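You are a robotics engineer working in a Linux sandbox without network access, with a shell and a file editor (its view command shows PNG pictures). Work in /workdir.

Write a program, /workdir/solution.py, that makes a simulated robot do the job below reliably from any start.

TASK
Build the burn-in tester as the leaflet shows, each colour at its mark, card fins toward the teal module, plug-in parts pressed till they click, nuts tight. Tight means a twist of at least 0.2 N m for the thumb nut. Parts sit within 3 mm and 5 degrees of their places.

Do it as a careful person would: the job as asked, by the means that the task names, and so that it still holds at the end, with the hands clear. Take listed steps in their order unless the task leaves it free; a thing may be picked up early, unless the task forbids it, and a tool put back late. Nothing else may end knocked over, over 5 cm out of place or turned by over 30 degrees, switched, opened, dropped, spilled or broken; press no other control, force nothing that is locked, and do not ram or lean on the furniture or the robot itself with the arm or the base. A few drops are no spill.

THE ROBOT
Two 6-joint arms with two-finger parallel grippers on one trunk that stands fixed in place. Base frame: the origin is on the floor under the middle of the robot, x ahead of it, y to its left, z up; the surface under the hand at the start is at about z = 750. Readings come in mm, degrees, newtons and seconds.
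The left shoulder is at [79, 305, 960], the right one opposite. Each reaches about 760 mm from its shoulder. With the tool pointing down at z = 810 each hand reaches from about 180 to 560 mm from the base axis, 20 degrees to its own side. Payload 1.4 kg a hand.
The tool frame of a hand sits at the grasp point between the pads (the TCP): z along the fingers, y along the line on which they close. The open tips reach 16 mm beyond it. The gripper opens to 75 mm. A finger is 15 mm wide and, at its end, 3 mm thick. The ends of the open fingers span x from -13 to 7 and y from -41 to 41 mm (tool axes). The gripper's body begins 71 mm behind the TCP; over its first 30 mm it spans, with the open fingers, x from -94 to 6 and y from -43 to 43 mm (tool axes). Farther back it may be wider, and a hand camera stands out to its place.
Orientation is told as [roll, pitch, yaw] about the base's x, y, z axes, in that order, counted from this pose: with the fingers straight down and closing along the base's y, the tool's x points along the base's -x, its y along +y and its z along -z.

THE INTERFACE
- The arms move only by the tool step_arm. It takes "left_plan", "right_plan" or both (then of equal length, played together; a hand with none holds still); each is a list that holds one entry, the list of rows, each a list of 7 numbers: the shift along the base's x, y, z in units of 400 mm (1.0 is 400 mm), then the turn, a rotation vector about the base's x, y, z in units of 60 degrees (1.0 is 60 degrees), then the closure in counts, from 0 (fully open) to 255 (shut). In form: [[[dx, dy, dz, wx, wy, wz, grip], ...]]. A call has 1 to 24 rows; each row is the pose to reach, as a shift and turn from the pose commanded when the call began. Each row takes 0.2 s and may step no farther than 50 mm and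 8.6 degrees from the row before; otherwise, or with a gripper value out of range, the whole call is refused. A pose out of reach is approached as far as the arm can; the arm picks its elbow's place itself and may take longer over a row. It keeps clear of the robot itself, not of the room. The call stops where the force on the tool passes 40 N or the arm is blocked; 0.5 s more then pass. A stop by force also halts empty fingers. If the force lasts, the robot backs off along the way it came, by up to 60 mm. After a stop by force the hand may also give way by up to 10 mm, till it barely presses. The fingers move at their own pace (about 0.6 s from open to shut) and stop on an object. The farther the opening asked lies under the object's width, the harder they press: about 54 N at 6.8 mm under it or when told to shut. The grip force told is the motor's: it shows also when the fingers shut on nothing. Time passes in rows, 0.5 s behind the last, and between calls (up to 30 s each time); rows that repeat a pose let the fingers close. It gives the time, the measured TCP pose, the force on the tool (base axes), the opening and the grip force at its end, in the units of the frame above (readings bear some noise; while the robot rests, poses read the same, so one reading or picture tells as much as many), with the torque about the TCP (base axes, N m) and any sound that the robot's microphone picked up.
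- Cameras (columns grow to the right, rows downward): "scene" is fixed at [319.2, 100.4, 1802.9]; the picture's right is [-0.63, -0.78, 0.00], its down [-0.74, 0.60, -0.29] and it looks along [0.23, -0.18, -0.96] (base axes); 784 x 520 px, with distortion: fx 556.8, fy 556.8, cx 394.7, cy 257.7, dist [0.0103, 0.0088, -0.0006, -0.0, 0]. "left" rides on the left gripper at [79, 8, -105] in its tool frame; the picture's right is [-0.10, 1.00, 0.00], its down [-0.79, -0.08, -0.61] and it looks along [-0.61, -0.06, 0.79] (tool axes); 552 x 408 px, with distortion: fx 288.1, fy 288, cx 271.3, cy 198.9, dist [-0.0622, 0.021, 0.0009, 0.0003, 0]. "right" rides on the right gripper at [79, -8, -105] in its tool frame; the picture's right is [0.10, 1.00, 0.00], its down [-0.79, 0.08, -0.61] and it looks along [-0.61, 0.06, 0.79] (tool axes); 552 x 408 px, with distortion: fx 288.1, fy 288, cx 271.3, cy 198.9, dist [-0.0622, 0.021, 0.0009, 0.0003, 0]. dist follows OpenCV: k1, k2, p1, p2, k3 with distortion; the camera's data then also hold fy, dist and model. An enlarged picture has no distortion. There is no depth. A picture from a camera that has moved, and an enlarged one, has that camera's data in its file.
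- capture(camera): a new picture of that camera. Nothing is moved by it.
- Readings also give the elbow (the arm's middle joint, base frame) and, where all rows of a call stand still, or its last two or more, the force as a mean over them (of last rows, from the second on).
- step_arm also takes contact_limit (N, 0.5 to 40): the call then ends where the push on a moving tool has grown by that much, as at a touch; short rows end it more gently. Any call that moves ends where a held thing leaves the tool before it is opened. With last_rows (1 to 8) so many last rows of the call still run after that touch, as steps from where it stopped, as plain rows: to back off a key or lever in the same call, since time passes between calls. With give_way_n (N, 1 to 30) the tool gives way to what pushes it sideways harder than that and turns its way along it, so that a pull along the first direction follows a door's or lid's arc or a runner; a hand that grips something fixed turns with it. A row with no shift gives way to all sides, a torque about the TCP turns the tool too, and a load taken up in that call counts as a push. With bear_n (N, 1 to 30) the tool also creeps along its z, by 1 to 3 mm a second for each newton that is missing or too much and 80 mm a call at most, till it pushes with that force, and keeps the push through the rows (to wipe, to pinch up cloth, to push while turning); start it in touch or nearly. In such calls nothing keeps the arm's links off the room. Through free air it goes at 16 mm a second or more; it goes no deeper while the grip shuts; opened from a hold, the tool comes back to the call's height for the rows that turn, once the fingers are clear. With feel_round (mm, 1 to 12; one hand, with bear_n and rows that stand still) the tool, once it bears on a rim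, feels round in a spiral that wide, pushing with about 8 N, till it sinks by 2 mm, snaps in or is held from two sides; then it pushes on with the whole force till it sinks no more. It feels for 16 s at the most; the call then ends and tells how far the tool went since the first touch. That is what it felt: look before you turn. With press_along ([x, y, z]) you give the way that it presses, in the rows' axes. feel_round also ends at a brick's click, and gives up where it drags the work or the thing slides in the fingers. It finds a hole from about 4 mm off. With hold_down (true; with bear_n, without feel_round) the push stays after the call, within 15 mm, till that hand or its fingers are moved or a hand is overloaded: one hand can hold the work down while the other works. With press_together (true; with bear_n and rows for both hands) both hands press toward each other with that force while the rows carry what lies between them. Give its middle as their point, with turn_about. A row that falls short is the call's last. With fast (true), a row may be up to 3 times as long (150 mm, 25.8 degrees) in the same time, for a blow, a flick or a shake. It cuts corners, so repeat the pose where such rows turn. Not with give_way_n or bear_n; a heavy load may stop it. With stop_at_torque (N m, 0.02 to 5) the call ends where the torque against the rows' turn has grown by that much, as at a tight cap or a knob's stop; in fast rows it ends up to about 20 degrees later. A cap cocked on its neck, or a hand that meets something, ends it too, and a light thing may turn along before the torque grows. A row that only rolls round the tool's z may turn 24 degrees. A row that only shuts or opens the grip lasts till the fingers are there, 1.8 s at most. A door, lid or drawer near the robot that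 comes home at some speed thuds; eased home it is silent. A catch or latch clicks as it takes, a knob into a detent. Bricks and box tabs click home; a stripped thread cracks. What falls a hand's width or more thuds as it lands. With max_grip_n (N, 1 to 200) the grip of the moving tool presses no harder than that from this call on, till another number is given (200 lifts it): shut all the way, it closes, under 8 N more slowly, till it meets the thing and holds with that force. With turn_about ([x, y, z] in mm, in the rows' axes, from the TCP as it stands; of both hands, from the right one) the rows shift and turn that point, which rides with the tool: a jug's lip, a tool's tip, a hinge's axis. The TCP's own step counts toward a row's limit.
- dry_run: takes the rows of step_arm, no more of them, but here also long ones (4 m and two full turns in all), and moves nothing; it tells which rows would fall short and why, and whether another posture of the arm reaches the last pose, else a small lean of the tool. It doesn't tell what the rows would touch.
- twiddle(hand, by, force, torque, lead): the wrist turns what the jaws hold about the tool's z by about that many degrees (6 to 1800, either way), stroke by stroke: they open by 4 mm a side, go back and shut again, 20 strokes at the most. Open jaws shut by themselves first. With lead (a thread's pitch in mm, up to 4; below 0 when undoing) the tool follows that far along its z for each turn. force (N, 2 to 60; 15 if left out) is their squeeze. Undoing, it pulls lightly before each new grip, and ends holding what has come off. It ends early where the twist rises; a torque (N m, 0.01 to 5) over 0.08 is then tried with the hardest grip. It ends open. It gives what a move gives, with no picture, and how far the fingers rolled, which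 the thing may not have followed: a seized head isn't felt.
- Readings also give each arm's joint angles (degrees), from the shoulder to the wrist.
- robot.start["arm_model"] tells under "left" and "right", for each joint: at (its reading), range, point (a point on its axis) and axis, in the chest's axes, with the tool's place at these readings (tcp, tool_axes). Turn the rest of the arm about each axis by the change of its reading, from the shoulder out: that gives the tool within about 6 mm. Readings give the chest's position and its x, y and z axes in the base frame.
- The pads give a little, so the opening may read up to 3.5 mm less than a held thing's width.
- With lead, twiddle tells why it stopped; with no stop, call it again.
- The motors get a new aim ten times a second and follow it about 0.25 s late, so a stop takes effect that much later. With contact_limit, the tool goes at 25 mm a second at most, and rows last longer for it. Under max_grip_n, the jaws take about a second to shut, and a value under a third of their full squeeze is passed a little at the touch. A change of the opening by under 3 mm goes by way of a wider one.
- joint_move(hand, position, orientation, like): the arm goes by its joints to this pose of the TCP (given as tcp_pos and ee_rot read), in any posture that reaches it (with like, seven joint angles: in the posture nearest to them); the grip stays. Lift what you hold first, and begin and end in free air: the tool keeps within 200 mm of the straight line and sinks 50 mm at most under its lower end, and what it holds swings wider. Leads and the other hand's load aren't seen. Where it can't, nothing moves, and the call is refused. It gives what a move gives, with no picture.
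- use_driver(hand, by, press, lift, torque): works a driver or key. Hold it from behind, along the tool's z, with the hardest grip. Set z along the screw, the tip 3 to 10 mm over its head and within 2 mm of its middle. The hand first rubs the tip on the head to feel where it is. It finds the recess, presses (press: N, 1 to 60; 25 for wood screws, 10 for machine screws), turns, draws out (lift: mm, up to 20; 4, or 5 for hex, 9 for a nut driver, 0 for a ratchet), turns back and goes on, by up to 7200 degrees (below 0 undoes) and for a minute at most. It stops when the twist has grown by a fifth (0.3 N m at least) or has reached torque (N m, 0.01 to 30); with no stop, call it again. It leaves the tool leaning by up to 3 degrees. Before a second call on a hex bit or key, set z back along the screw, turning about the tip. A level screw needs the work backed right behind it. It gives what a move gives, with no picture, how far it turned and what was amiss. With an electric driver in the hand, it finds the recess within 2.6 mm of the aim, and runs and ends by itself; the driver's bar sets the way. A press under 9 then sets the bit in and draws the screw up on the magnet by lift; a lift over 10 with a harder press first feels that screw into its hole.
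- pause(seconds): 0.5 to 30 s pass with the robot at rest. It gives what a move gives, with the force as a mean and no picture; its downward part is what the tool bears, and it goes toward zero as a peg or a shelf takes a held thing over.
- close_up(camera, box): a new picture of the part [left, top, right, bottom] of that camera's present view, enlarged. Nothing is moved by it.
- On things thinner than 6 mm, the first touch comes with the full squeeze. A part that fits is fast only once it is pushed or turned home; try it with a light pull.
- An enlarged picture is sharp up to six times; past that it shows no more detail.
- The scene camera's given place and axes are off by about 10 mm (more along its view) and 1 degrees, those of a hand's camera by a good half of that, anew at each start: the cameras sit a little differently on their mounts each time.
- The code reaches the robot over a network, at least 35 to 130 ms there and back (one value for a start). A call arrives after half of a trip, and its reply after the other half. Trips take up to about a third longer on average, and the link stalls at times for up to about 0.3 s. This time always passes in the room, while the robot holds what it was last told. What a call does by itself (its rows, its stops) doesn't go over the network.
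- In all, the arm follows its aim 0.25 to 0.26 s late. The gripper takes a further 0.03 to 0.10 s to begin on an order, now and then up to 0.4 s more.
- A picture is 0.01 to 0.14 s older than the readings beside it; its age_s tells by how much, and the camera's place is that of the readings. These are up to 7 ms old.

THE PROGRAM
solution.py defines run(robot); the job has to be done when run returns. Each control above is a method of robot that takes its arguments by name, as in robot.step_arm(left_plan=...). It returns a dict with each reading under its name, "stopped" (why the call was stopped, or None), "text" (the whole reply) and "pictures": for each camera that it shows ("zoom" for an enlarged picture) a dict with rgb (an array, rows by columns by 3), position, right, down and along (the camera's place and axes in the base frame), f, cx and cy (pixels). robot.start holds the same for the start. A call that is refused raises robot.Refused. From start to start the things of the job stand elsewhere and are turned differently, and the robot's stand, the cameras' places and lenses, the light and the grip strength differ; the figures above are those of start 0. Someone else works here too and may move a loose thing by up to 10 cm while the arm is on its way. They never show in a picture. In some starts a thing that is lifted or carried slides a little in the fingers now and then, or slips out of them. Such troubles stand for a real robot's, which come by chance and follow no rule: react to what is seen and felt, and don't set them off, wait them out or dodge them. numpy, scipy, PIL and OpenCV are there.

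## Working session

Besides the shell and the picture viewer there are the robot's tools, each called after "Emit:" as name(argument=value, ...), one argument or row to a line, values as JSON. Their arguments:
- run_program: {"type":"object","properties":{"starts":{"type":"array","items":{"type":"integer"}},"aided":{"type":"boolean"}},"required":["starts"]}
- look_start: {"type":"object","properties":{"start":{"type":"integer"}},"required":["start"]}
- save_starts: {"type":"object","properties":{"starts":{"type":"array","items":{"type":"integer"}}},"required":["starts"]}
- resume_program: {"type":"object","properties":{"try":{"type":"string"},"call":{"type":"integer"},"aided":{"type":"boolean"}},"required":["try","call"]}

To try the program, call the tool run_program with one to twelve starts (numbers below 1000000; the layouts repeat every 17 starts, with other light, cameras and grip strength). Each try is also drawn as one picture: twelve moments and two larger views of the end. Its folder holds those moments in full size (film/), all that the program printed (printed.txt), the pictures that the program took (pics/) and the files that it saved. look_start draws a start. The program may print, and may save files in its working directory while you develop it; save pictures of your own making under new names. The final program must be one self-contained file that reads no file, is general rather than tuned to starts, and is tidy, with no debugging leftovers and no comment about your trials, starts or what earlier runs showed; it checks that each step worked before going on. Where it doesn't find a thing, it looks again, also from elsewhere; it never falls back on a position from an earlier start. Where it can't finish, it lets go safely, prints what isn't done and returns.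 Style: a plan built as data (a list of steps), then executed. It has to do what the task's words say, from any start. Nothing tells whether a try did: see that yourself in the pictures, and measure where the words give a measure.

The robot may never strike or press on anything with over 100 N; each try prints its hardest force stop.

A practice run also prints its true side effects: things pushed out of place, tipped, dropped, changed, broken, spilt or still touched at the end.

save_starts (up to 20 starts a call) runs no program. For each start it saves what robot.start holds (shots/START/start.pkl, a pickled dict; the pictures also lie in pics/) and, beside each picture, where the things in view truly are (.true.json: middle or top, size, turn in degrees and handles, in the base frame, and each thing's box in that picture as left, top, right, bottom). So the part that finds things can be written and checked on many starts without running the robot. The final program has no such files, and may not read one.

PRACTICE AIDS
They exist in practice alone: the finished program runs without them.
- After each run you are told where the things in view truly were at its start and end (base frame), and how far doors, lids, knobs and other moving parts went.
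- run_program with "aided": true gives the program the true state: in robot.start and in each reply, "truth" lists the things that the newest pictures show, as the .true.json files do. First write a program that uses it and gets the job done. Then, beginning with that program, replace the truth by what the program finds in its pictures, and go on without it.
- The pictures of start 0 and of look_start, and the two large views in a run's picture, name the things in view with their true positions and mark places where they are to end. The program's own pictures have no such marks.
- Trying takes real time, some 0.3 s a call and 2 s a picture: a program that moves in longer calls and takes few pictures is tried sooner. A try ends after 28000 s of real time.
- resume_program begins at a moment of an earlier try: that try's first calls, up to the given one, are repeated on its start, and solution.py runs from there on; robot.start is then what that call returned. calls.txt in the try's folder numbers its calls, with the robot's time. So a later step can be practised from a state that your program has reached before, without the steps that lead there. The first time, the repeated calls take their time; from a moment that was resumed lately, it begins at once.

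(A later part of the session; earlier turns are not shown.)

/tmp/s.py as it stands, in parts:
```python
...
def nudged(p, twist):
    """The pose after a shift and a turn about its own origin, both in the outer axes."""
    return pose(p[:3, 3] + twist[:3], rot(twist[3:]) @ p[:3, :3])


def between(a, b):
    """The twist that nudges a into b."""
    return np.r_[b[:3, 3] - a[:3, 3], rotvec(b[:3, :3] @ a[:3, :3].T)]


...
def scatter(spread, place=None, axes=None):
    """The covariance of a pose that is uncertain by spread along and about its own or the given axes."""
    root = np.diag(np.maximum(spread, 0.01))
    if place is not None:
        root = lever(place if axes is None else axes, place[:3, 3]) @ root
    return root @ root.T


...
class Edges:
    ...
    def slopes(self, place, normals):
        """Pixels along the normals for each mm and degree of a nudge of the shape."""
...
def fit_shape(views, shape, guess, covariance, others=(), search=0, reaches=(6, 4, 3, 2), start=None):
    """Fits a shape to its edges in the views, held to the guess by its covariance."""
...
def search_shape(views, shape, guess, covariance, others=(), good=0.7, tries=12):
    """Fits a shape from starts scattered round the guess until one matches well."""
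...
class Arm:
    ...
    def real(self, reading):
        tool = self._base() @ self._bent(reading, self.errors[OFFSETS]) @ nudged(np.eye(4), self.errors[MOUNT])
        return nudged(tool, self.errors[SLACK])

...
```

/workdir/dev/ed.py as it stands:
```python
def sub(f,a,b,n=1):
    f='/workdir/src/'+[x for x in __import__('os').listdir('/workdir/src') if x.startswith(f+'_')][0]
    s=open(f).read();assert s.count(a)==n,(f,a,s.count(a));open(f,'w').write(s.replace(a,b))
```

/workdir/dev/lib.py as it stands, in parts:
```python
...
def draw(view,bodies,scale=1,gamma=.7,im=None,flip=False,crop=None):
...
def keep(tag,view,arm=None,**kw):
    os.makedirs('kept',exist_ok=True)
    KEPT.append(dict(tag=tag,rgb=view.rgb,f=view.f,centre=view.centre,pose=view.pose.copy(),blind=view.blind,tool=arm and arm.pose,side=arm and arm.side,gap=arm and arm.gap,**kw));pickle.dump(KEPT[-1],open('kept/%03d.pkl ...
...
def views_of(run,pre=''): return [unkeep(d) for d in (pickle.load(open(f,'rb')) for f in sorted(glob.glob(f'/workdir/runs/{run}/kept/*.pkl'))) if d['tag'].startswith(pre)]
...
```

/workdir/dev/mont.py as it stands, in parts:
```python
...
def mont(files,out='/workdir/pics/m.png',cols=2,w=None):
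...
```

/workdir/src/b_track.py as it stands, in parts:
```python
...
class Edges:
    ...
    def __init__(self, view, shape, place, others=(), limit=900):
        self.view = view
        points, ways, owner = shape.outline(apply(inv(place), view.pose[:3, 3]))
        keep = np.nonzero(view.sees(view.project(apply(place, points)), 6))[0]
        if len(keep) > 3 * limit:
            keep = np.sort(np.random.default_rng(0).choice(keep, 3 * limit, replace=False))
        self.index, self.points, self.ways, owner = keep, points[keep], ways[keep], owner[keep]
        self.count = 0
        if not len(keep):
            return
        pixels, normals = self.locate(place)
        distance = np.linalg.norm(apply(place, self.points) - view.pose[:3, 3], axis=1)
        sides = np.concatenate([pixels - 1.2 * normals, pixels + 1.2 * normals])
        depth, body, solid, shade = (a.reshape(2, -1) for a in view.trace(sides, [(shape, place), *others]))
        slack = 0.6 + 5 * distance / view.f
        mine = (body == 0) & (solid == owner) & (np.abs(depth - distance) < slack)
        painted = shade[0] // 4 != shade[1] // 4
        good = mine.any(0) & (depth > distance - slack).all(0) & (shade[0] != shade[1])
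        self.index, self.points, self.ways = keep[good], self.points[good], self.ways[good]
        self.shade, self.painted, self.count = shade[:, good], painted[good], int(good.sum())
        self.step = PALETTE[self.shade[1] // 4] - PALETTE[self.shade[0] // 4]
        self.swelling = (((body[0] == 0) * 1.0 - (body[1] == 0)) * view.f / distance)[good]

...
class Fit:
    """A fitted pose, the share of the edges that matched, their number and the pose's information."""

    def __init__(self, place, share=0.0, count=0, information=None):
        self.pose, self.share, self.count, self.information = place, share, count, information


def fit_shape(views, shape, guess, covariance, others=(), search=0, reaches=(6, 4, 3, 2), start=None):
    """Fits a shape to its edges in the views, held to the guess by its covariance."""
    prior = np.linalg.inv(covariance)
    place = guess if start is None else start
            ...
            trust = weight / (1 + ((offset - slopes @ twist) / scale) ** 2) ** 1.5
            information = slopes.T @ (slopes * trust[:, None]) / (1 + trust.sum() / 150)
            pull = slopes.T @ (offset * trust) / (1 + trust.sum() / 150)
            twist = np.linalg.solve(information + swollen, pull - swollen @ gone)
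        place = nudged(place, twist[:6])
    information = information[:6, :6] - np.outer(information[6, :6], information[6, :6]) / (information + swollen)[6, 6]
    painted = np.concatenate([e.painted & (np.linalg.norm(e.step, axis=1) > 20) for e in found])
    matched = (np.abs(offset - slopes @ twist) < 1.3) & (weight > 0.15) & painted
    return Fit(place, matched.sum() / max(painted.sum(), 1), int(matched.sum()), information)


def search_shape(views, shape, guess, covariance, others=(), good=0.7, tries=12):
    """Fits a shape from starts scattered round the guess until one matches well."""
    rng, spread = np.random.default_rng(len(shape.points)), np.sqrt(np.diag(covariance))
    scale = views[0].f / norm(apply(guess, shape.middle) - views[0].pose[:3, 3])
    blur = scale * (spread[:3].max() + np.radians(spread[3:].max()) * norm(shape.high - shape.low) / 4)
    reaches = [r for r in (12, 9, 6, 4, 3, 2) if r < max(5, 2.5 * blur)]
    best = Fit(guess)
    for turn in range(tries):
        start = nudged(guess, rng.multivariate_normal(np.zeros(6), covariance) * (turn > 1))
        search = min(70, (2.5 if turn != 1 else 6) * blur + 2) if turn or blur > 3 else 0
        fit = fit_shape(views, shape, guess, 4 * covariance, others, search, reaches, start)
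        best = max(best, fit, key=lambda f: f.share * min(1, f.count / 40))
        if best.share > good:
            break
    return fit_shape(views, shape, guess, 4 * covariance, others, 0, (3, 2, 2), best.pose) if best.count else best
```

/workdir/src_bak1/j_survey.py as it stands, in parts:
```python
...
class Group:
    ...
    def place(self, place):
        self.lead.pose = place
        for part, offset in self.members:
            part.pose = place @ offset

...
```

View /workdir/pics/m.png

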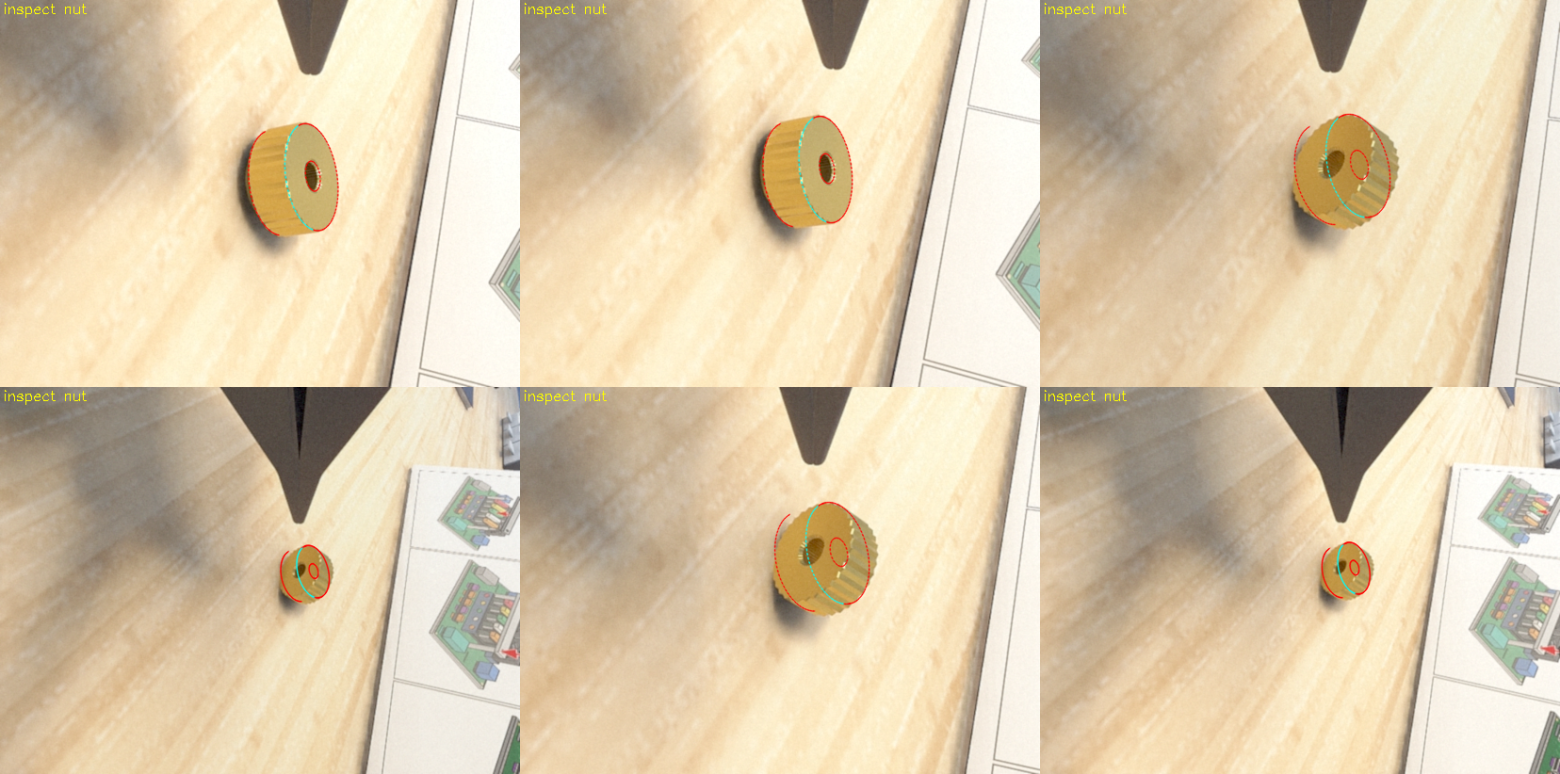

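```bash
cd /workdir; grep -n "stroke\|twiddle" runs/027_start11/log.txt | cut -c1-330 | sed -n '5,13p;20,30p'; n=$(grep -n twiddle runs/027_start11/trace.txt | head -1 | cut -d: -f1); sed -n "$((n-8)),$((n+1))p" runs/027_start11/trace.txt | cut -c1-520; grep -n -A12 "bar" runs/027_start3/log.txt | sed -n '/STEP 20/,$p' | cut -c1-200 | head -50
```

```text
206: 782  stroke 4 [0.5 -2.0 0.4 -0.7 0.3 -0.0] 25.20 None
207: 794  stroke 5 [0.2 -1.6 0.8 -0.5 0.4 -0.0] 25.10 None
208: 809  stroke 6 [0.2 -1.5 -0.7 -0.3 0.5 0.2] 23.70 None
209: 825  stroke 7 [0.8 -2.2 0.1 -0.5 0.4 0.4] 23.70 None
210: 840  stroke 8 [1.1 -3.7 0.5 -0.8 0.4 0.3] 23.60 None
211: 856  stroke 9 [0.7 -2.1 0.3 -0.5 0.4 0.4] 23.60 None
212: 870  stroke 10 [4.9 -3.0 1.2 -0.8 -0.7 43.0] 23.60 stopped in row 10 (right hand): the torque grew by the amount asked; the commanded pose is now the measured one
213: 949  twiddle fingers rolled: 92.0 | strokes: 3 | stopped: the grip shut on nothing
245:1115  stroke 0 [-2.8 -3.3 0.5 -0.3 -0.2 -0.1] 25.30 None
252:1219  stroke 7 [-0.7 -2.3 2.1 -0.4 -1.0 -0.1] 25.20 None
253:1235  stroke 8 [-1.0 -2.8 1.0 -0.3 -0.9 0.1] 24.10 None
254:1252  stroke 9 [0.4 -1.3 3.0 -0.3 -0.4 -0.0] 23.70 None
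255:1265  stroke 10 [-1.1 2.6 2.5 0.5 -0.7 53.3] 25.20 stopped in row 9 (left hand): the torque grew by the amount asked; the commanded pose is now the measured one
256:1311  twiddle stopped: the force on the tool changed by as much as was asked; the commanded pose is now the measured one | fingers rolled: 27.0 | strokes: 1
320 step_arm {'right_plan': '11 rows to [4.5, -4.9, 2.3, -5.4, -9.7, 166.9, 255.0]', 'fast': True, 'max_grip_n': 14, 'stop_at_torque': 0.2} -> t475.8 [404.2, -106.0, 859.6] [2.0, 1.1, -67.0] F[3.5, 1.8, 0.1] T[0.13, -0.15, 0.08] g23.6/15.4 
321 step_arm {'right_plan': '11 rows to [-4.5, 4.9, -2.3, 5.4, 9.7, -166.9, 136.0]', 'fast': True} -> t478.7 [402.4, -100.6, 857.1] [-3.3, -2.5, 125.1] F[1.8, 1.5, 2.7] T[-0.05, 0.07, -0.08] g34.6/0.0 
322 step_arm {'right_plan': '11 rows to [4.5, -4.9, 2.3, -5.4, -9.7, 166.9, 255.0]', 'fast': True, 'max_grip_n': 14, 'stop_at_torque': 0.2} -> t483.0 [403.7, -104.4, 859.5] [2.1, 1.4, -66.9] F[1.0, 1.3, -0.1] T[0.0, -0.04, 0.04] g23.6/16.2 
323 step_arm {'right_plan': '11 rows to [-4.5, 4.9, -2.3, 5.4, 9.7, -166.9, 136.0]', 'fast': True} -> t486.0 [402.3, -99.2, 857.7] [-3.4, -2.6, 125.0] F[6.8, 2.9, 0.3] T[0.05, 0.12, -0.1] g34.6/0.1 
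324 step_arm {'right_plan': '11 rows to [4.5, -4.9, 2.3, -5.4, -9.7, 166.9, 255.0]', 'fast': True, 'max_grip_n': 14, 'stop_at_torque': 0.2} -> t489.7 [406.9, -104.9, 858.9] [3.3, -1.7, -24.4] F[4.5, 2.3, 0.2] T[0.0, 0.09, 0.1] g23.6/11.4 stopped in row 10 (right hand): the torque grew by the amount asked; the commanded pose is now the measured one
325 step_arm {'right_plan': '3 rows to [3.6, -0.5, -2.0, -0.1, -0.1, 0.3, 255.0]'} -> t490.9 [407.8, -105.9, 858.0] [3.0, -1.4, -24.4] F[-3.4, -1.4, -0.5] T[0.1, -0.14, -0.02] g23.6/11.0 
326 step_arm {'right_plan': '1 rows to [0.0, 0.0, 0.0, 0.0, 0.0, 0.0, 136.0]', 'max_grip_n': 200} -> t492.1 [407.8, -106.6, 858.2] [3.0, -1.3, -24.5] F[-3.9, -1.7, 0.1] T[0.0, 0.0, -0.01] g34.5/0.1 
327 step_arm {'right_plan': '16 rows to [-7.6, 5.6, -1.6, -2.5, -3.9, 91.7, 136.0]'} -> t495.9 [402.0, -100.6, 853.8] [-0.2, -3.7, 67.5] F[3.8, 2.7, -0.3] T[-0.07, 0.06, -0.06] g34.5/0.1 
328 twiddle {'hand': 'right', 'by': 200, 'force': 20, 'torque': 0.35} -> t547.0 [418.3, -119.2, 853.5] [4.4, -1.4, -40.0] F[1.8, -0.1, 0.3] T[-0.04, 0.02, 0.02] g0.0/17.9 fingers rolled: 92.0 | strokes: 3 | stopped: the grip shut on nothing
329 step_arm {'right_plan': '1 rows to [0.0, 0.0, 0.0, 0.0, 0.0, 0.0, 119.0]'} -> t548.1 [418.5, -118.9, 854.2] [4.4, -1.2, -40.0] F[-1.2, -0.7, -0.6] T[-0.06, 0.0, 0.0] g40.0/0.1 
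137: 478 #### STEP 20 fit bar 1 of 1
138- 478 CHECKPOINT 20 193
139: 479 == stage bar right 0 -16 [380.0 -340.0 0.0 0.0 0.0 0.0]
140: 490 inspect bar right 0.96 194 [0.1 2.8 -0.5 0.4 0.0 0.1]
141- 493  at [0.5 1.7 -0.3 0.0 -0.0 0.1] [-7.4 -0.9 2.1]
142- 496  gripped [0.2 0.4 0.4 0.0 -0.1 -0.1] 22.70
143- 500  lifted 22.70
144- 509  set down [-0.7 -0.6 1.9 0.2 0.0 -0.1] [-5.1 -0.7 2.9] 22.70
145: 513 ==  bar right 22 12 6.22
146: 517 inspect bar right 0.78 225 [0.0 16.3 -0.0 0.3 0.0 -0.1]
147: 517 TROUBLE fit bar 1 of 1 the bar has moved
148- 535   locate chassis 0.95 0.92 0.90 638 [398.1 -69.8 -0.2 0.1 0.1 -1.0]
149- 540   locate card rack 0.96 0.90 0.71 223 [534.1 184.2 0.5 0.2 -0.1 -7.3]
150- 545   locate fan tray 0.89 0.90 0.95 249 [684.5 147.7 -0.9 0.3 0.1 -5.7]
151- 548   locate fuse strip 0.82 0.88 1.00 506 [445.7 -359.4 -0.7 -0.0 0.1 -1.1]
152: 551   locate bar rest 0.98 0.96 0.93 158 [643.6 -346.1 -1.0 -0.0 -0.1 2.0]
153: 554   locate bar 0.92 0.88 0.78 240 [384.3 -342.0 -0.1 0.1 -0.2 0.3]
154- 556   locate nut 0.96 0.84 0.89 92 [705.4 -327.0 -0.2 0.2 0.2 -0.0]
155- 557   locate nut 0.95 0.82 0.89 92 [768.2 -236.6 -0.2 0.2 0.3 0.0]
156: 557 ==  bar right 22 12 6.22
157: 563 inspect bar right 0.77 130 [-21.2 12.6 -1.9 0.5 -0.2 2.0]
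158: 563 TROUBLE fit bar 1 of 1 the bar has moved
159- 563 CHECKPOINT fail 227
```

```bash
cd /workdir/dev; cat > t2.py <<'E'
from h import *
ims=[]
for run in ('027_start3','027_start0','027_start11'):
  for v in views_of(run,'inspect bar'):
    d=v.d;s,p=d['bodies'][0]
    print(run,between(d['guess'],p))
    if run=='027_start3': ims+=[draw(v,[(s,d['guess'])],flip=True),draw(v,[(s,p)],flip=True)]
mont([ims[i] for i in(0,2,4,1,3,5)],cols=3,w=520)
E
python t2.py
```

```text
027_start3 [ 0.14  2.83 -0.52  0.38  0.01  0.06]
027_start3 [ 0.03 16.29 -0.03  0.35  0.01 -0.07]
027_start3 [-21.18  12.6   -1.92   0.55  -0.15   2.  ]
027_start0 [-1.02 -1.91  1.12 -0.8  -0.53 -0.3 ]
027_start0 [ 2.1  -1.94 -0.92 -0.91  0.26 -0.19]
027_start11 [-6.   -5.71  0.82 -0.06 -0.14 -0.15]
027_start11 [ 0.38 -0.19  0.58  0.29 -0.07 -0.07]
```

View /workdir/pics/m.png

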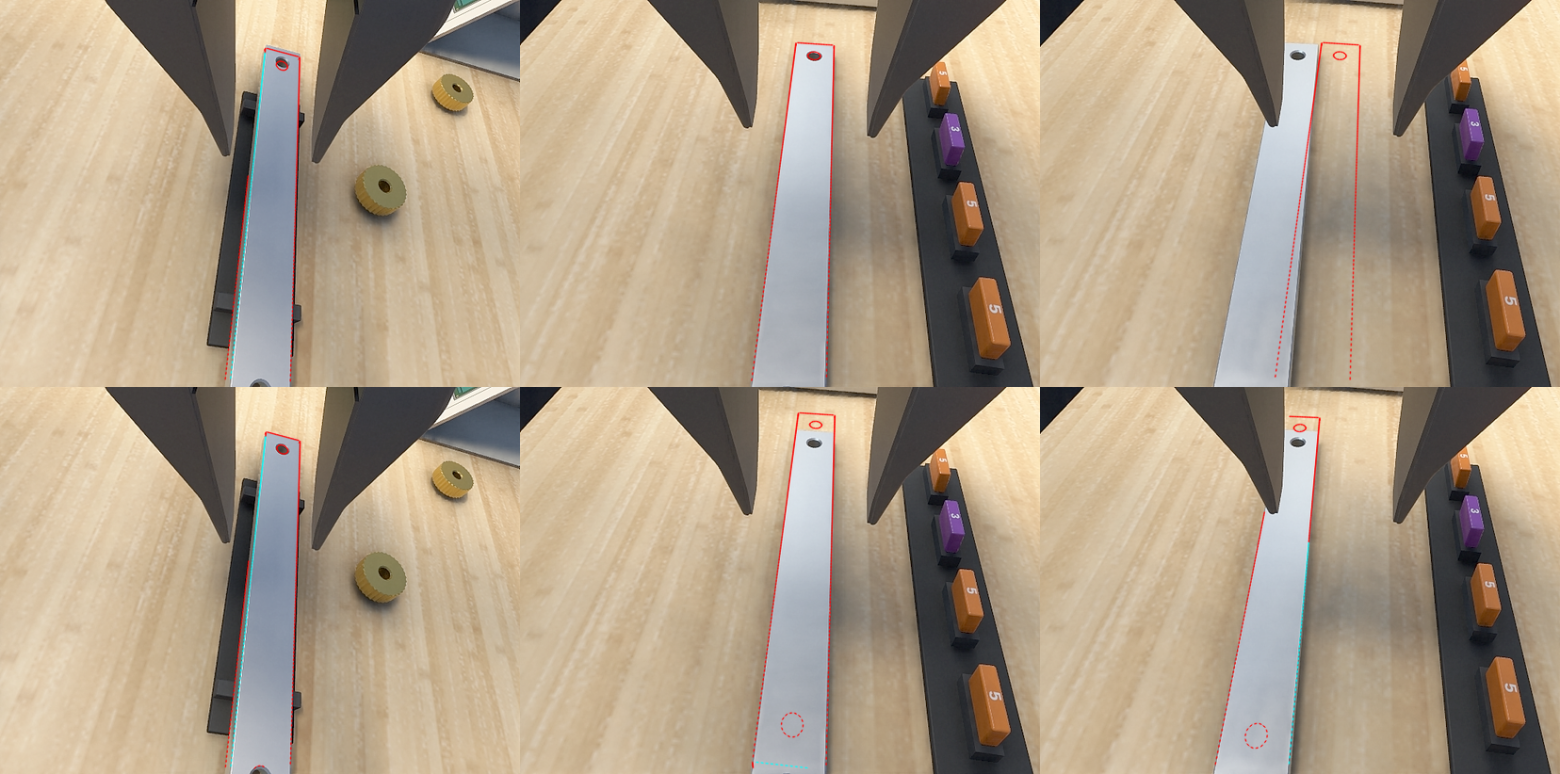

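```bash
cd /workdir/dev; cat > /tmp/e.py <<'E'
from ed import sub
sub('b','''    """A fitted pose, the share of the edges that matched, their number and the pose's information."""

    def __init__(self, place, share=0.0, count=0, information=None):
        self.pose, self.share, self.count, self.information = place, share, count, information
''','''    """A fitted pose, the share of the edges that matched, their number and the pose's information.

    Its support is that share among the edges that fix the pose's least proven direction.
    """

    def __init__(self, place, share=0.0, count=0, information=None, support=0.0):
        self.pose, self.share, self.count, self.information, self.support = place, share, count, information, support
        self.merit = share * min(1, count / 40) * min(1, 0.6 + support)
''')
sub('b','''    return Fit(place, matched.sum() / max(painted.sum(), 1), int(matched.sum()), information)
''','''    proven, expected = (slopes[rows, :6].T @ slopes[rows, :6] + 3 * prior for rows in (matched, painted))
    support = np.linalg.eigvals(np.linalg.solve(expected, proven)).real.min()
    return Fit(place, matched.sum() / max(painted.sum(), 1), int(matched.sum()), information, support)
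''')
sub('b','''        start = nudged(guess, rng.multivariate_normal(np.zeros(6), covariance) * (turn > 1))
        search = min(70, (2.5 if turn != 1 else 6) * blur + 2) if turn or blur > 3 else 0
        fit = fit_shape(views, shape, guess, 4 * covariance, others, search, reaches, start)
        best = max(best, fit, key=lambda f: f.share * min(1, f.count / 40))
        if best.share > good:
            break
''','''        start = nudged(guess, rng.multivariate_normal(np.zeros(6), covariance) * (turn > 2))
        search = min(70, (2.5 if turn != 2 else 6) * blur + 2) if turn else 0
        fit = fit_shape(views, shape, guess, 4 * covariance, others, search, reaches, start)
        best = max(best, fit, key=lambda f: f.merit)
        if best.share > good and best.support > 0.3 and (turn or blur < 3):
            break
''')
E
PYTHONPATH=. python /tmp/e.py; cat > t2.py <<'E'
from h import *
for run in ('021_start0','027_start3','027_start0','027_start11'):
  for v in views_of(run,'inspect'):
    d=v.d;s,p=d['bodies'][0];g=d.get('guess')
    if g is None: continue
    lean=2.0*('card' in v.tag or 'fuse' in v.tag);t=time.time()
    f=search_shape([v],s,g,scatter(RESTING)+scatter((0,0,0,lean,lean/2,0),g),d['others'])
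    print(run[4:],v.tag[8:],'%.2f %.2f %.1fs'%(f.share,f.support,time.time()-t),between(g,f.pose).round(1),between(p,f.pose)[:3].round(1))
E
python t2.py
```

```text
start0 teal module 0.81 0.06 0.9s [ 2.   1.  -1.4 -0.  -0.2  0.3] [-0. -0.  0.]
start0 grey module 0.59 0.25 0.7s [-2.7 -1.   1.9 -0.1 -1.4  1.1] [-4.1  0.4  2.6]
start0 relay 0.89 0.54 0.1s [ 0.8 -1.7 -0.7  0.1  0.7  0.7] [ 0. -0. -0.]
start0 relay 0.96 0.87 0.1s [ 1.2 -3.9 -1.8 -0.3 -0.3  0.2] [ 0. -0. -0.]
start0 fan 1.00 1.00 0.1s [-1.9  3.3 -0.1  0.6  0.1  0.1] [-0. -0.  0.]
start0 fan 1.00 1.00 0.1s [ 0.3  2.   0.1  0.4 -0.1  0.9] [0. 0. 0.]
start0 orange card 0.92 0.69 0.2s [ 1.7  3.8 -0.6  2.9  0.2  0.1] [ 0. -0. -0.]
start0 white card 0.93 0.70 0.2s [-1.3  2.5  0.7  2.8 -0.2  0.6] [-0.4  0.1  0.5]
start0 green card 0.97 0.87 0.2s [ 0.3  4.5 -0.6  3.4  0.1  0.1] [-0.  0.  0.]
start0 yellow card 0.98 0.95 0.2s [-0.1  2.1 -1.2  3.4 -0.2 -0.1] [ 0. -0. -0.]
start0 red card 0.95 0.85 0.2s [-0.8  2.2  0.5  3.4  0.  -0.3] [-0. -0.  0.]
start0 orange fuse 0.90 0.72 0.2s [-2.   1.4  0.3 -1.4  0.3 -0.1] [0. 0. 0.]
start0 purple fuse 0.92 0.15 0.3s [-1.2  0.1  0.2 -1.2  1.5  0.6] [0. 0. 0.]
start0 orange fuse 1.00 1.00 0.1s [ 0.4 -0.4  0.9 -0.1  0.6  0.7] [-0.4 -1.4  1.5]
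start0 orange fuse 1.00 1.00 0.1s [-0.3  0.2 -0.1 -0.2  1.3  0.4] [-0. -0.  0.]
start0 orange fuse 0.96 0.91 0.1s [-1.5  3.7 -0.1 -0.1  1.5  0.4] [-0.  0. -0.]
start0 orange fuse 0.99 0.95 0.1s [-1.6  3.4  0.4 -0.1  0.5 -0. ] [0. 0. 0.]
start0 purple fuse 1.00 1.00 0.1s [-2.7 -2.7  0.5 -1.3  1.6  1. ] [-0.4 -1.4  1.7]
start0 bar 0.82 0.60 0.1s [-0.4  1.1  0.3 -0.3 -0.6  0. ] [ 0. -0.  0.]
start0 bar 1.00 1.00 0.1s [ 1.5  0.2  0.5 -0.1 -1.   0.1] [-0. -0.  0.]
start0 bar 0.94 0.51 0.3s [17.5  1.6  2.1  0.   0.1  0.5] [-0. -0.  0.]
start0 bar 0.98 0.93 0.2s [32.2 -2.9  1.5  0.3 -0.3  0.2] [-0.  0.  0.]
start0 bar 0.99 0.99 0.1s [ 2.4 -0.2  0.5 -0.1 -1.   0.1] [-0.  0. -0.]
start0 bar 0.94 0.77 0.1s [-26.2  -3.2  -2.4   0.   -0.    0.9] [-0.  0. -0.]
start0 bar 0.79 0.20 1.1s [-1.9  8.  -0.7  0.1  0.1  0.1] [-2.5 23.4 -0.2]
start0 bar 1.00 1.00 0.1s [ 1.5  0.3  0.5 -0.1 -1.   0.1] [ 0.  0. -0.]
start0 bar 0.97 0.88 0.1s [-26.1  -3.2  -2.4   0.   -0.    0.9] [ 0. -0. -0.]
start0 bar 0.63 0.05 0.8s [-2.8 10.5 -0.6  0.1  0.1  0.2] [-0.  0.  0.]
start0 bar 0.73 0.36 1.1s [41.9  8.3  6.4  0.1 -0.1  0.1] [-0.2  8.4 -0.5]
start0 bar 0.84 0.10 0.1s [-4.5 17.7  3.2 -0.1 -0.5 -0.4] [ 0.  0. -0.]
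start0 bar 0.99 0.99 0.1s [ 1.4  0.2  0.5 -0.  -1.   0.2] [-0. -0.  0.]
start0 bar 0.96 0.84 0.1s [-27.1  -3.3  -2.6  -0.   -0.    0.8] [0. 0. 0.]
start0 bar 0.66 0.08 0.8s [-1.6 21.5 -2.   0.2 -0.   0.4] [ 0. -0. -0.]
start3 teal module 0.80 0.48 0.8s [-1.8 -1.8  1.4 -0.2 -1.9 -0. ] [-3.2  0.9  2.6]
start3 grey module 0.73 0.23 0.6s [-2.9 -3.   2.3  0.  -1.5  0.6] [-0. -0.  0.]
start3 relay 0.77 0.31 0.1s [ 2.2  0.7 -1.3 -0.9  0.8  0.1] [ 0.  0. -0.]
start3 relay 0.97 0.86 0.1s [ 4.4 -1.1  2.2 -0.4 -0.9  0.1] [ 0. -0. -0.]
start3 relay 0.95 0.79 0.1s [-4.   1.1 -1.8  0.2  1.1 -0.3] [ 0.  0. -0.]
start3 bar 0.96 0.87 0.2s [ 0.1  2.8 -0.5  0.4  0.   0.1] [-0. -0.  0.]
start3 bar 0.98 0.92 0.1s [-0.   1.4 -1.7  0.1  0.1 -0.1] [ -0.  -14.9  -1.6]
start3 bar 0.96 0.88 0.5s [-20.7   0.1  -2.6   0.4  -0.1   2. ] [  0.4 -12.5  -0.6]
start0 teal module 0.75 0.07 0.5s [ 2.   0.5 -1.5 -0.1 -0.2  0.1] [ 0. -0. -0.]
start0 grey module 0.64 0.39 0.5s [-3.   0.1  2.4  0.1 -1.5  1.2] [ 0. -0. -0.]
start0 relay 0.91 0.61 0.1s [ 0.1 -0.9 -0.9  0.2  0.8  0.6] [-0.  0.  0.]
start0 relay 0.01 0.00 0.6s [ 3.3  1.7  0.2 -0.   0.1  2.4] [-0. -0. -0.]
start0 relay 0.05 0.02 0.4s [3.2 1.6 0.2 0.  0.  1.2] [49.4  4.2  0.4]
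start0 relay 0.95 0.86 0.1s [ 2.1 -2.  -1.1 -0.3 -0.3  0.3] [-0.  0.  0.]
start0 bar 0.92 0.76 0.1s [-1.  -1.9  1.1 -0.8 -0.5 -0.3] [-0.  0.  0.]
start0 bar 0.93 0.55 0.1s [ 2.1 -1.9 -0.9 -0.9  0.3 -0.2] [0. 0. 0.]
start0 nut 0.65 0.44 0.5s [ 2.7  1.1  0.9 -0.3 -0.7 -0. ] [-0. -0.  0.]
start0 nut 0.83 0.69 0.1s [-2.3 -0.4 -0.8 -0.2 -0.2  0.3] [-0. -0.  0.]
start0 nut 0.81 0.63 0.1s [ 1.9  1.9  1.4  0.1 -0.2 -0. ] [-0. -0.  0.]
start0 nut 0.76 0.57 0.1s [ 1.7  2.5  0.8  0.2 -0.2  0. ] [ 0.  0. -0.]
start0 nut 0.34 0.22 0.5s [ 3.9  7.2  0.9  0.1 -0.   0.5] [-0. -0.  0.]
start0 nut 0.43 0.30 0.4s [ 5.2  9.3  0.2  0.  -0.1  0.1] [ 0.6  0.9 -0.2]
start0 nut 0.33 0.21 0.5s [3.7 8.3 1.  0.1 0.  0.4] [-0. -0.  0.]
start0 nut 0.37 0.24 0.4s [ 4.3  9.4  0.6  0.1 -0.   0. ] [-0.3 -0.7  0.5]
start11 fuse strip 0.97 0.76 0.1s [-2.6  3.2 -0.5  0.1  0.   0.2] [-0.  0. -0.]
start11 teal module 0.76 0.07 0.5s [-2.9 -3.6 -0.6 -0.2 -0.3  0. ] [0. 0. 0.]
start11 grey module 0.72 0.21 0.5s [-5.4 -4.3  2.4  0.  -2.   0.4] [-0.  0.  0.]
start11 relay 0.86 0.37 0.1s [-5.  -7.3 -0.1 -0.2  0.6 -0.1] [ 0. -0. -0.]
start11 relay 0.85 0.38 0.1s [-2.3 -6.2 -0.3  0.1  0.  -1.3] [ 0.  0. -0.]
start11 bar 0.86 0.45 0.1s [-6.  -5.7  0.8 -0.1 -0.1 -0.2] [-0. -0.  0.]
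start11 bar 0.96 0.49 0.1s [ 0.4 -0.2  0.6  0.3 -0.1 -0.1] [ 0. -0.  0.]
start11 nut 0.61 0.35 0.5s [-0.2 -7.   2.3  0.1 -0.2 -0. ] [ 0.1  0.  -0. ]
start11 nut 0.80 0.57 0.1s [-2.2 -0.4 -0.8 -0.1 -0.2  0.5] [-0. -0.  0.]
start11 nut 0.68 0.45 0.5s [ 1.1 -4.8  2.6 -0.3 -0.6 -0. ] [-0. -0.  0.]
start11 nut 0.78 0.63 0.1s [-5.1 -3.6  1.8  0.  -0.  -1.1] [-0. -0.  0.]
```

```bash
cd /workdir/dev; cat > t2.py <<'E'
from h import *
ims=[]
for run in ('027_start3','027_start11'):
  V=[v for v in views_of(run) if re.match('(inspect|held|seated).*module',v.tag)]
  print([v.tag for v in V])
  for v in [w for w in V if 'inspect' in w.tag]+[w for w in V if 'seated' in w.tag][:1]:
    ims.append(draw(v,v.d['bodies'][:1],flip=True))
mont(ims,cols=3,w=560)
E
python t2.py
```

```text
['inspect teal module', 'held teal module', 'held teal module', 'seated teal module', 'inspect grey module', 'held grey module', 'held grey module', 'seated grey module']
['inspect teal module', 'held teal module', 'held teal module', 'seated teal module', 'inspect grey module', 'held grey module', 'held grey module', 'held grey module', 'held grey module', 'seated grey module']
```

View /workdir/pics/m.png

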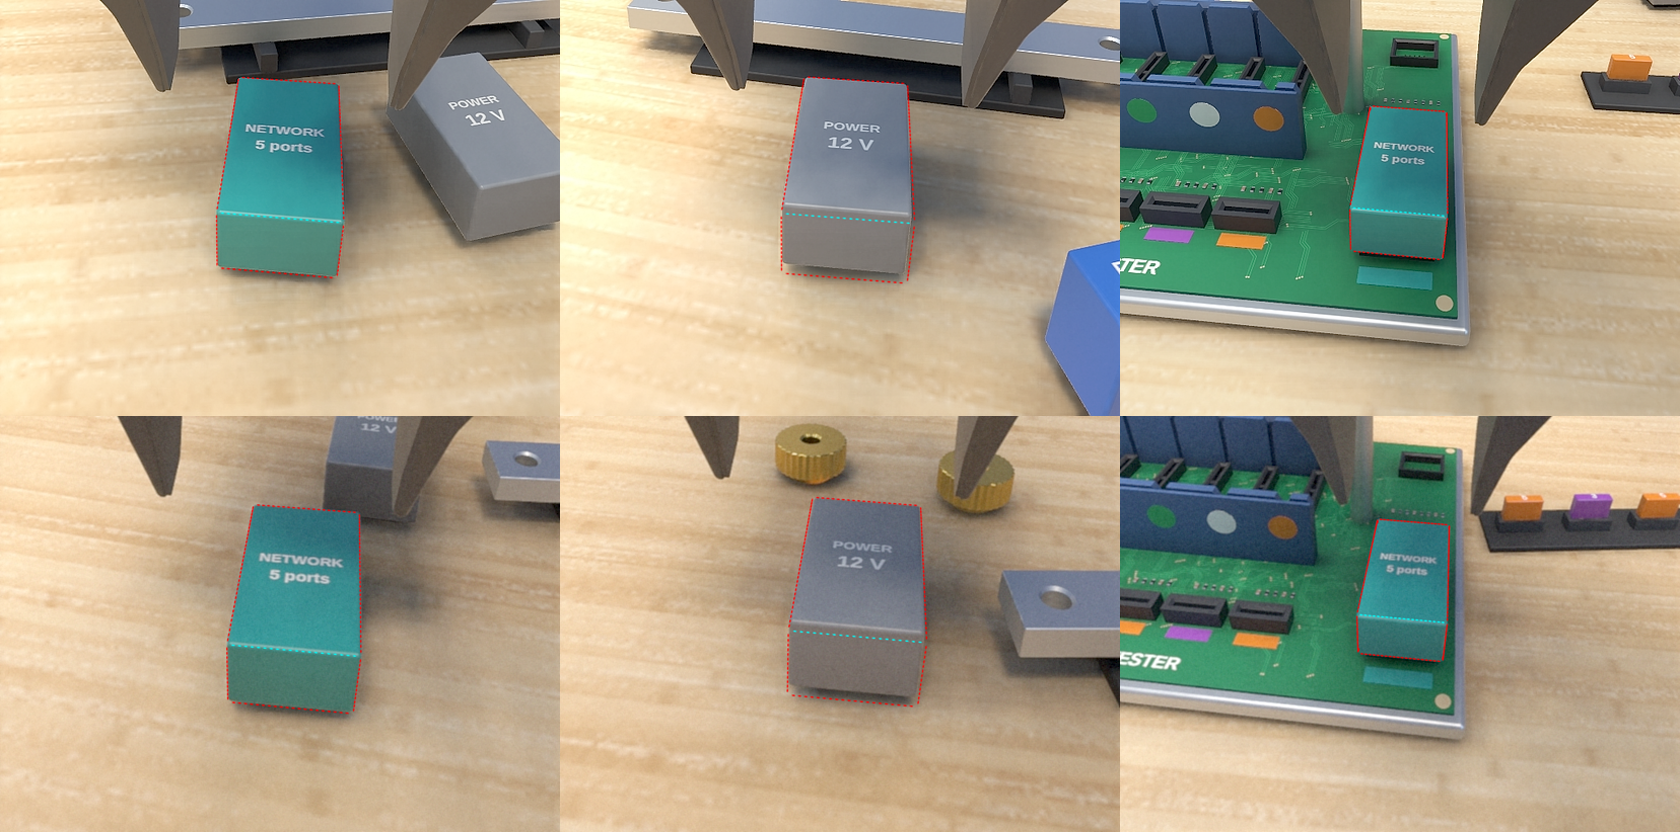

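```bash
cd /workdir/dev; cat > /tmp/e.py <<'E'
from ed import sub
sub('b','''        self.index, self.points, self.ways = keep[good], self.points[good], self.ways[good]
        self.shade, self.painted, self.count = shade[:, good], painted[good], int(good.sum())
        self.step = PALETTE[self.shade[1] // 4] - PALETTE[self.shade[0] // 4]
''','''        eaves = (body < 0) & (np.abs(self.points[:, 2] - 4.75) < 1) & (place[2, 3] < TABLE + 6) & (np.abs(self.ways[:, 2]) < 0.5)
        shade[eaves], lit = 3, ~eaves.any(0)  # under an overhang the table lies in shadow
        self.index, self.points, self.ways = keep[good], self.points[good], self.ways[good]
        self.shade, self.painted, self.count = shade[:, good], (painted & lit)[good], int(good.sum())
        self.step = (PALETTE[self.shade[1] // 4] - PALETTE[self.shade[0] // 4]) * lit[good, None]
''')
E
PYTHONPATH=. python /tmp/e.py; cat > t2.py <<'E'
from h import *
ims=[]
for run in ('021_start0','027_start3','027_start0','027_start11'):
  for v in views_of(run,'inspect'):
    d=v.d;s,p=d['bodies'][0];g=d.get('guess')
    if g is None or not re.search('module|relay|nut|strip',v.tag): continue
    t=time.time()
    f=search_shape([v],s,g,scatter(RESTING),d['others'])
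    print(run[4:],v.tag[8:],'%.2f %.2f %.1fs'%(f.share,f.support,time.time()-t),between(g,f.pose).round(1),between(p,f.pose)[:3].round(1))
    if run=='027_start11' and 'strip' not in v.tag: ims.append(draw(v,[(s,f.pose)],flip=True))
mont(ims[:6],cols=3,w=500)
E
python t2.py
```

```text
start0 teal module 0.91 0.66 0.2s [ 2.6  1.2 -1.8 -0.  -0.3  0.3] [ 0.5  0.2 -0.4]
start0 grey module 0.78 0.36 0.2s [ 1.9 -1.4 -1.1 -0.3 -0.6 -0.1] [ 0.5 -0.1 -0.4]
start0 relay 1.00 1.00 0.2s [ 1.4 -2.1 -1.3 -0.2  0.3  0.7] [ 0.6 -0.4 -0.6]
start0 relay 0.99 0.96 0.1s [ 1.1 -3.9 -1.8 -0.3 -0.3  0.2] [-0.  0.  0.]
start3 teal module 0.93 0.75 0.2s [ 1.8 -2.8 -1.5 -0.4 -0.2  0.1] [ 0.4 -0.1 -0.3]
start3 grey module 0.80 0.36 0.2s [ 1.5 -2.3 -0.9 -0.  -0.2 -0. ] [ 4.4  0.8 -3.1]
start3 relay 0.99 0.92 0.1s [ 3.1  1.3 -2.  -0.3  0.3  0.1] [ 0.9  0.6 -0.8]
start3 relay 0.99 0.93 0.1s [ 4.5 -1.1  2.1 -0.4 -1.   0.1] [ 0.1 -0.  -0. ]
start3 relay 0.99 0.90 0.1s [-2.9  1.  -2.7  0.3  0.3 -0.3] [ 1.1 -0.1 -0.9]
start0 teal module 0.88 0.56 0.2s [ 2.5  0.7 -2.  -0.  -0.3  0.1] [ 0.5  0.2 -0.4]
start0 grey module 0.75 0.34 0.1s [ 1.9 -0.5 -0.8 -0.3 -0.7 -0.2] [ 4.9 -0.6 -3.2]
start0 relay 0.99 0.90 0.1s [ 0.8 -1.4 -1.6 -0.2  0.4  0.6] [ 0.7 -0.5 -0.7]
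start0 relay 0.01 0.00 1.1s [14.9 -6.3  1.2 -0.   0.   0.6] [11.6 -8.   1. ]
start0 relay 0.04 0.02 1.1s [ 4.3  0.7  0.2  0.  -0.  -0.2] [50.5  3.3  0.4]
start0 relay 1.00 1.00 0.2s [ 2.  -2.  -1.1 -0.3 -0.3  0.3] [-0.  0.  0.]
start0 nut 0.84 0.67 0.2s [ 0.8  0.5  1.2 -0.3 -0.8  0. ] [-1.9 -0.6  0.4]
start0 nut 0.79 0.44 0.2s [-2.1 -0.4 -0.7 -0.1 -0.3  0.1] [0.2 0.1 0.1]
start0 nut 0.78 0.61 0.2s [ 1.8  1.8  1.4  0.2 -0.2 -0. ] [-0.1 -0.1  0. ]
start0 nut 0.78 0.61 0.2s [ 1.5  2.2  0.9  0.2 -0.2  0. ] [-0.2 -0.3  0.1]
start0 nut 0.38 0.17 0.5s [3.7 6.7 1.1 0.1 0.  0.4] [-0.2 -0.5  0.3]
start0 nut 0.44 0.24 0.4s [ 3.6  6.4  1.6  0.1 -0.1 -0.1] [-1.  -2.   1.2]
start0 nut 0.35 0.17 0.5s [3.4 7.8 1.3 0.1 0.1 0.3] [-0.3 -0.6  0.3]
start0 nut 0.48 0.27 0.5s [ 1.8  3.7  2.8  0.1  0.  -0.3] [-2.8 -6.4  2.7]
start11 fuse strip 0.97 0.76 0.1s [-2.6  3.2 -0.4  0.1  0.   0.2] [ 0.  0. -0.]
start11 teal module 0.89 0.74 0.1s [-2.6 -3.6 -0.9 -0.3 -0.3  0. ] [ 0.3  0.  -0.2]
start11 grey module 0.81 0.34 0.1s [-1.4 -4.3 -0.  -0.1 -0.5 -0.2] [ 4.   0.  -2.4]
start11 relay 1.00 1.00 0.1s [-4.6 -7.4 -0.4 -0.2  0.3 -0.1] [ 0.5 -0.1 -0.3]
start11 relay 0.88 0.40 0.1s [-2.3 -6.2 -0.3  0.1 -0.  -1.3] [-0. -0.  0.]
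start11 nut 0.65 0.30 0.5s [-1.7 -7.   2.6 -0.2 -0.7  0. ] [-1.3  0.   0.3]
start11 nut 0.79 0.50 0.1s [-1.8 -0.3 -1.1 -0.3 -0.3  1.7] [ 0.5  0.1 -0.3]
start11 nut 0.84 0.61 0.1s [-1.  -6.1  3.1 -0.4 -0.7  0. ] [-2.1 -1.3  0.4]
start11 nut 0.73 0.62 0.3s [-5.2 -3.7  1.6  0.   0.  -1.3] [-0.1 -0.  -0.2]
```

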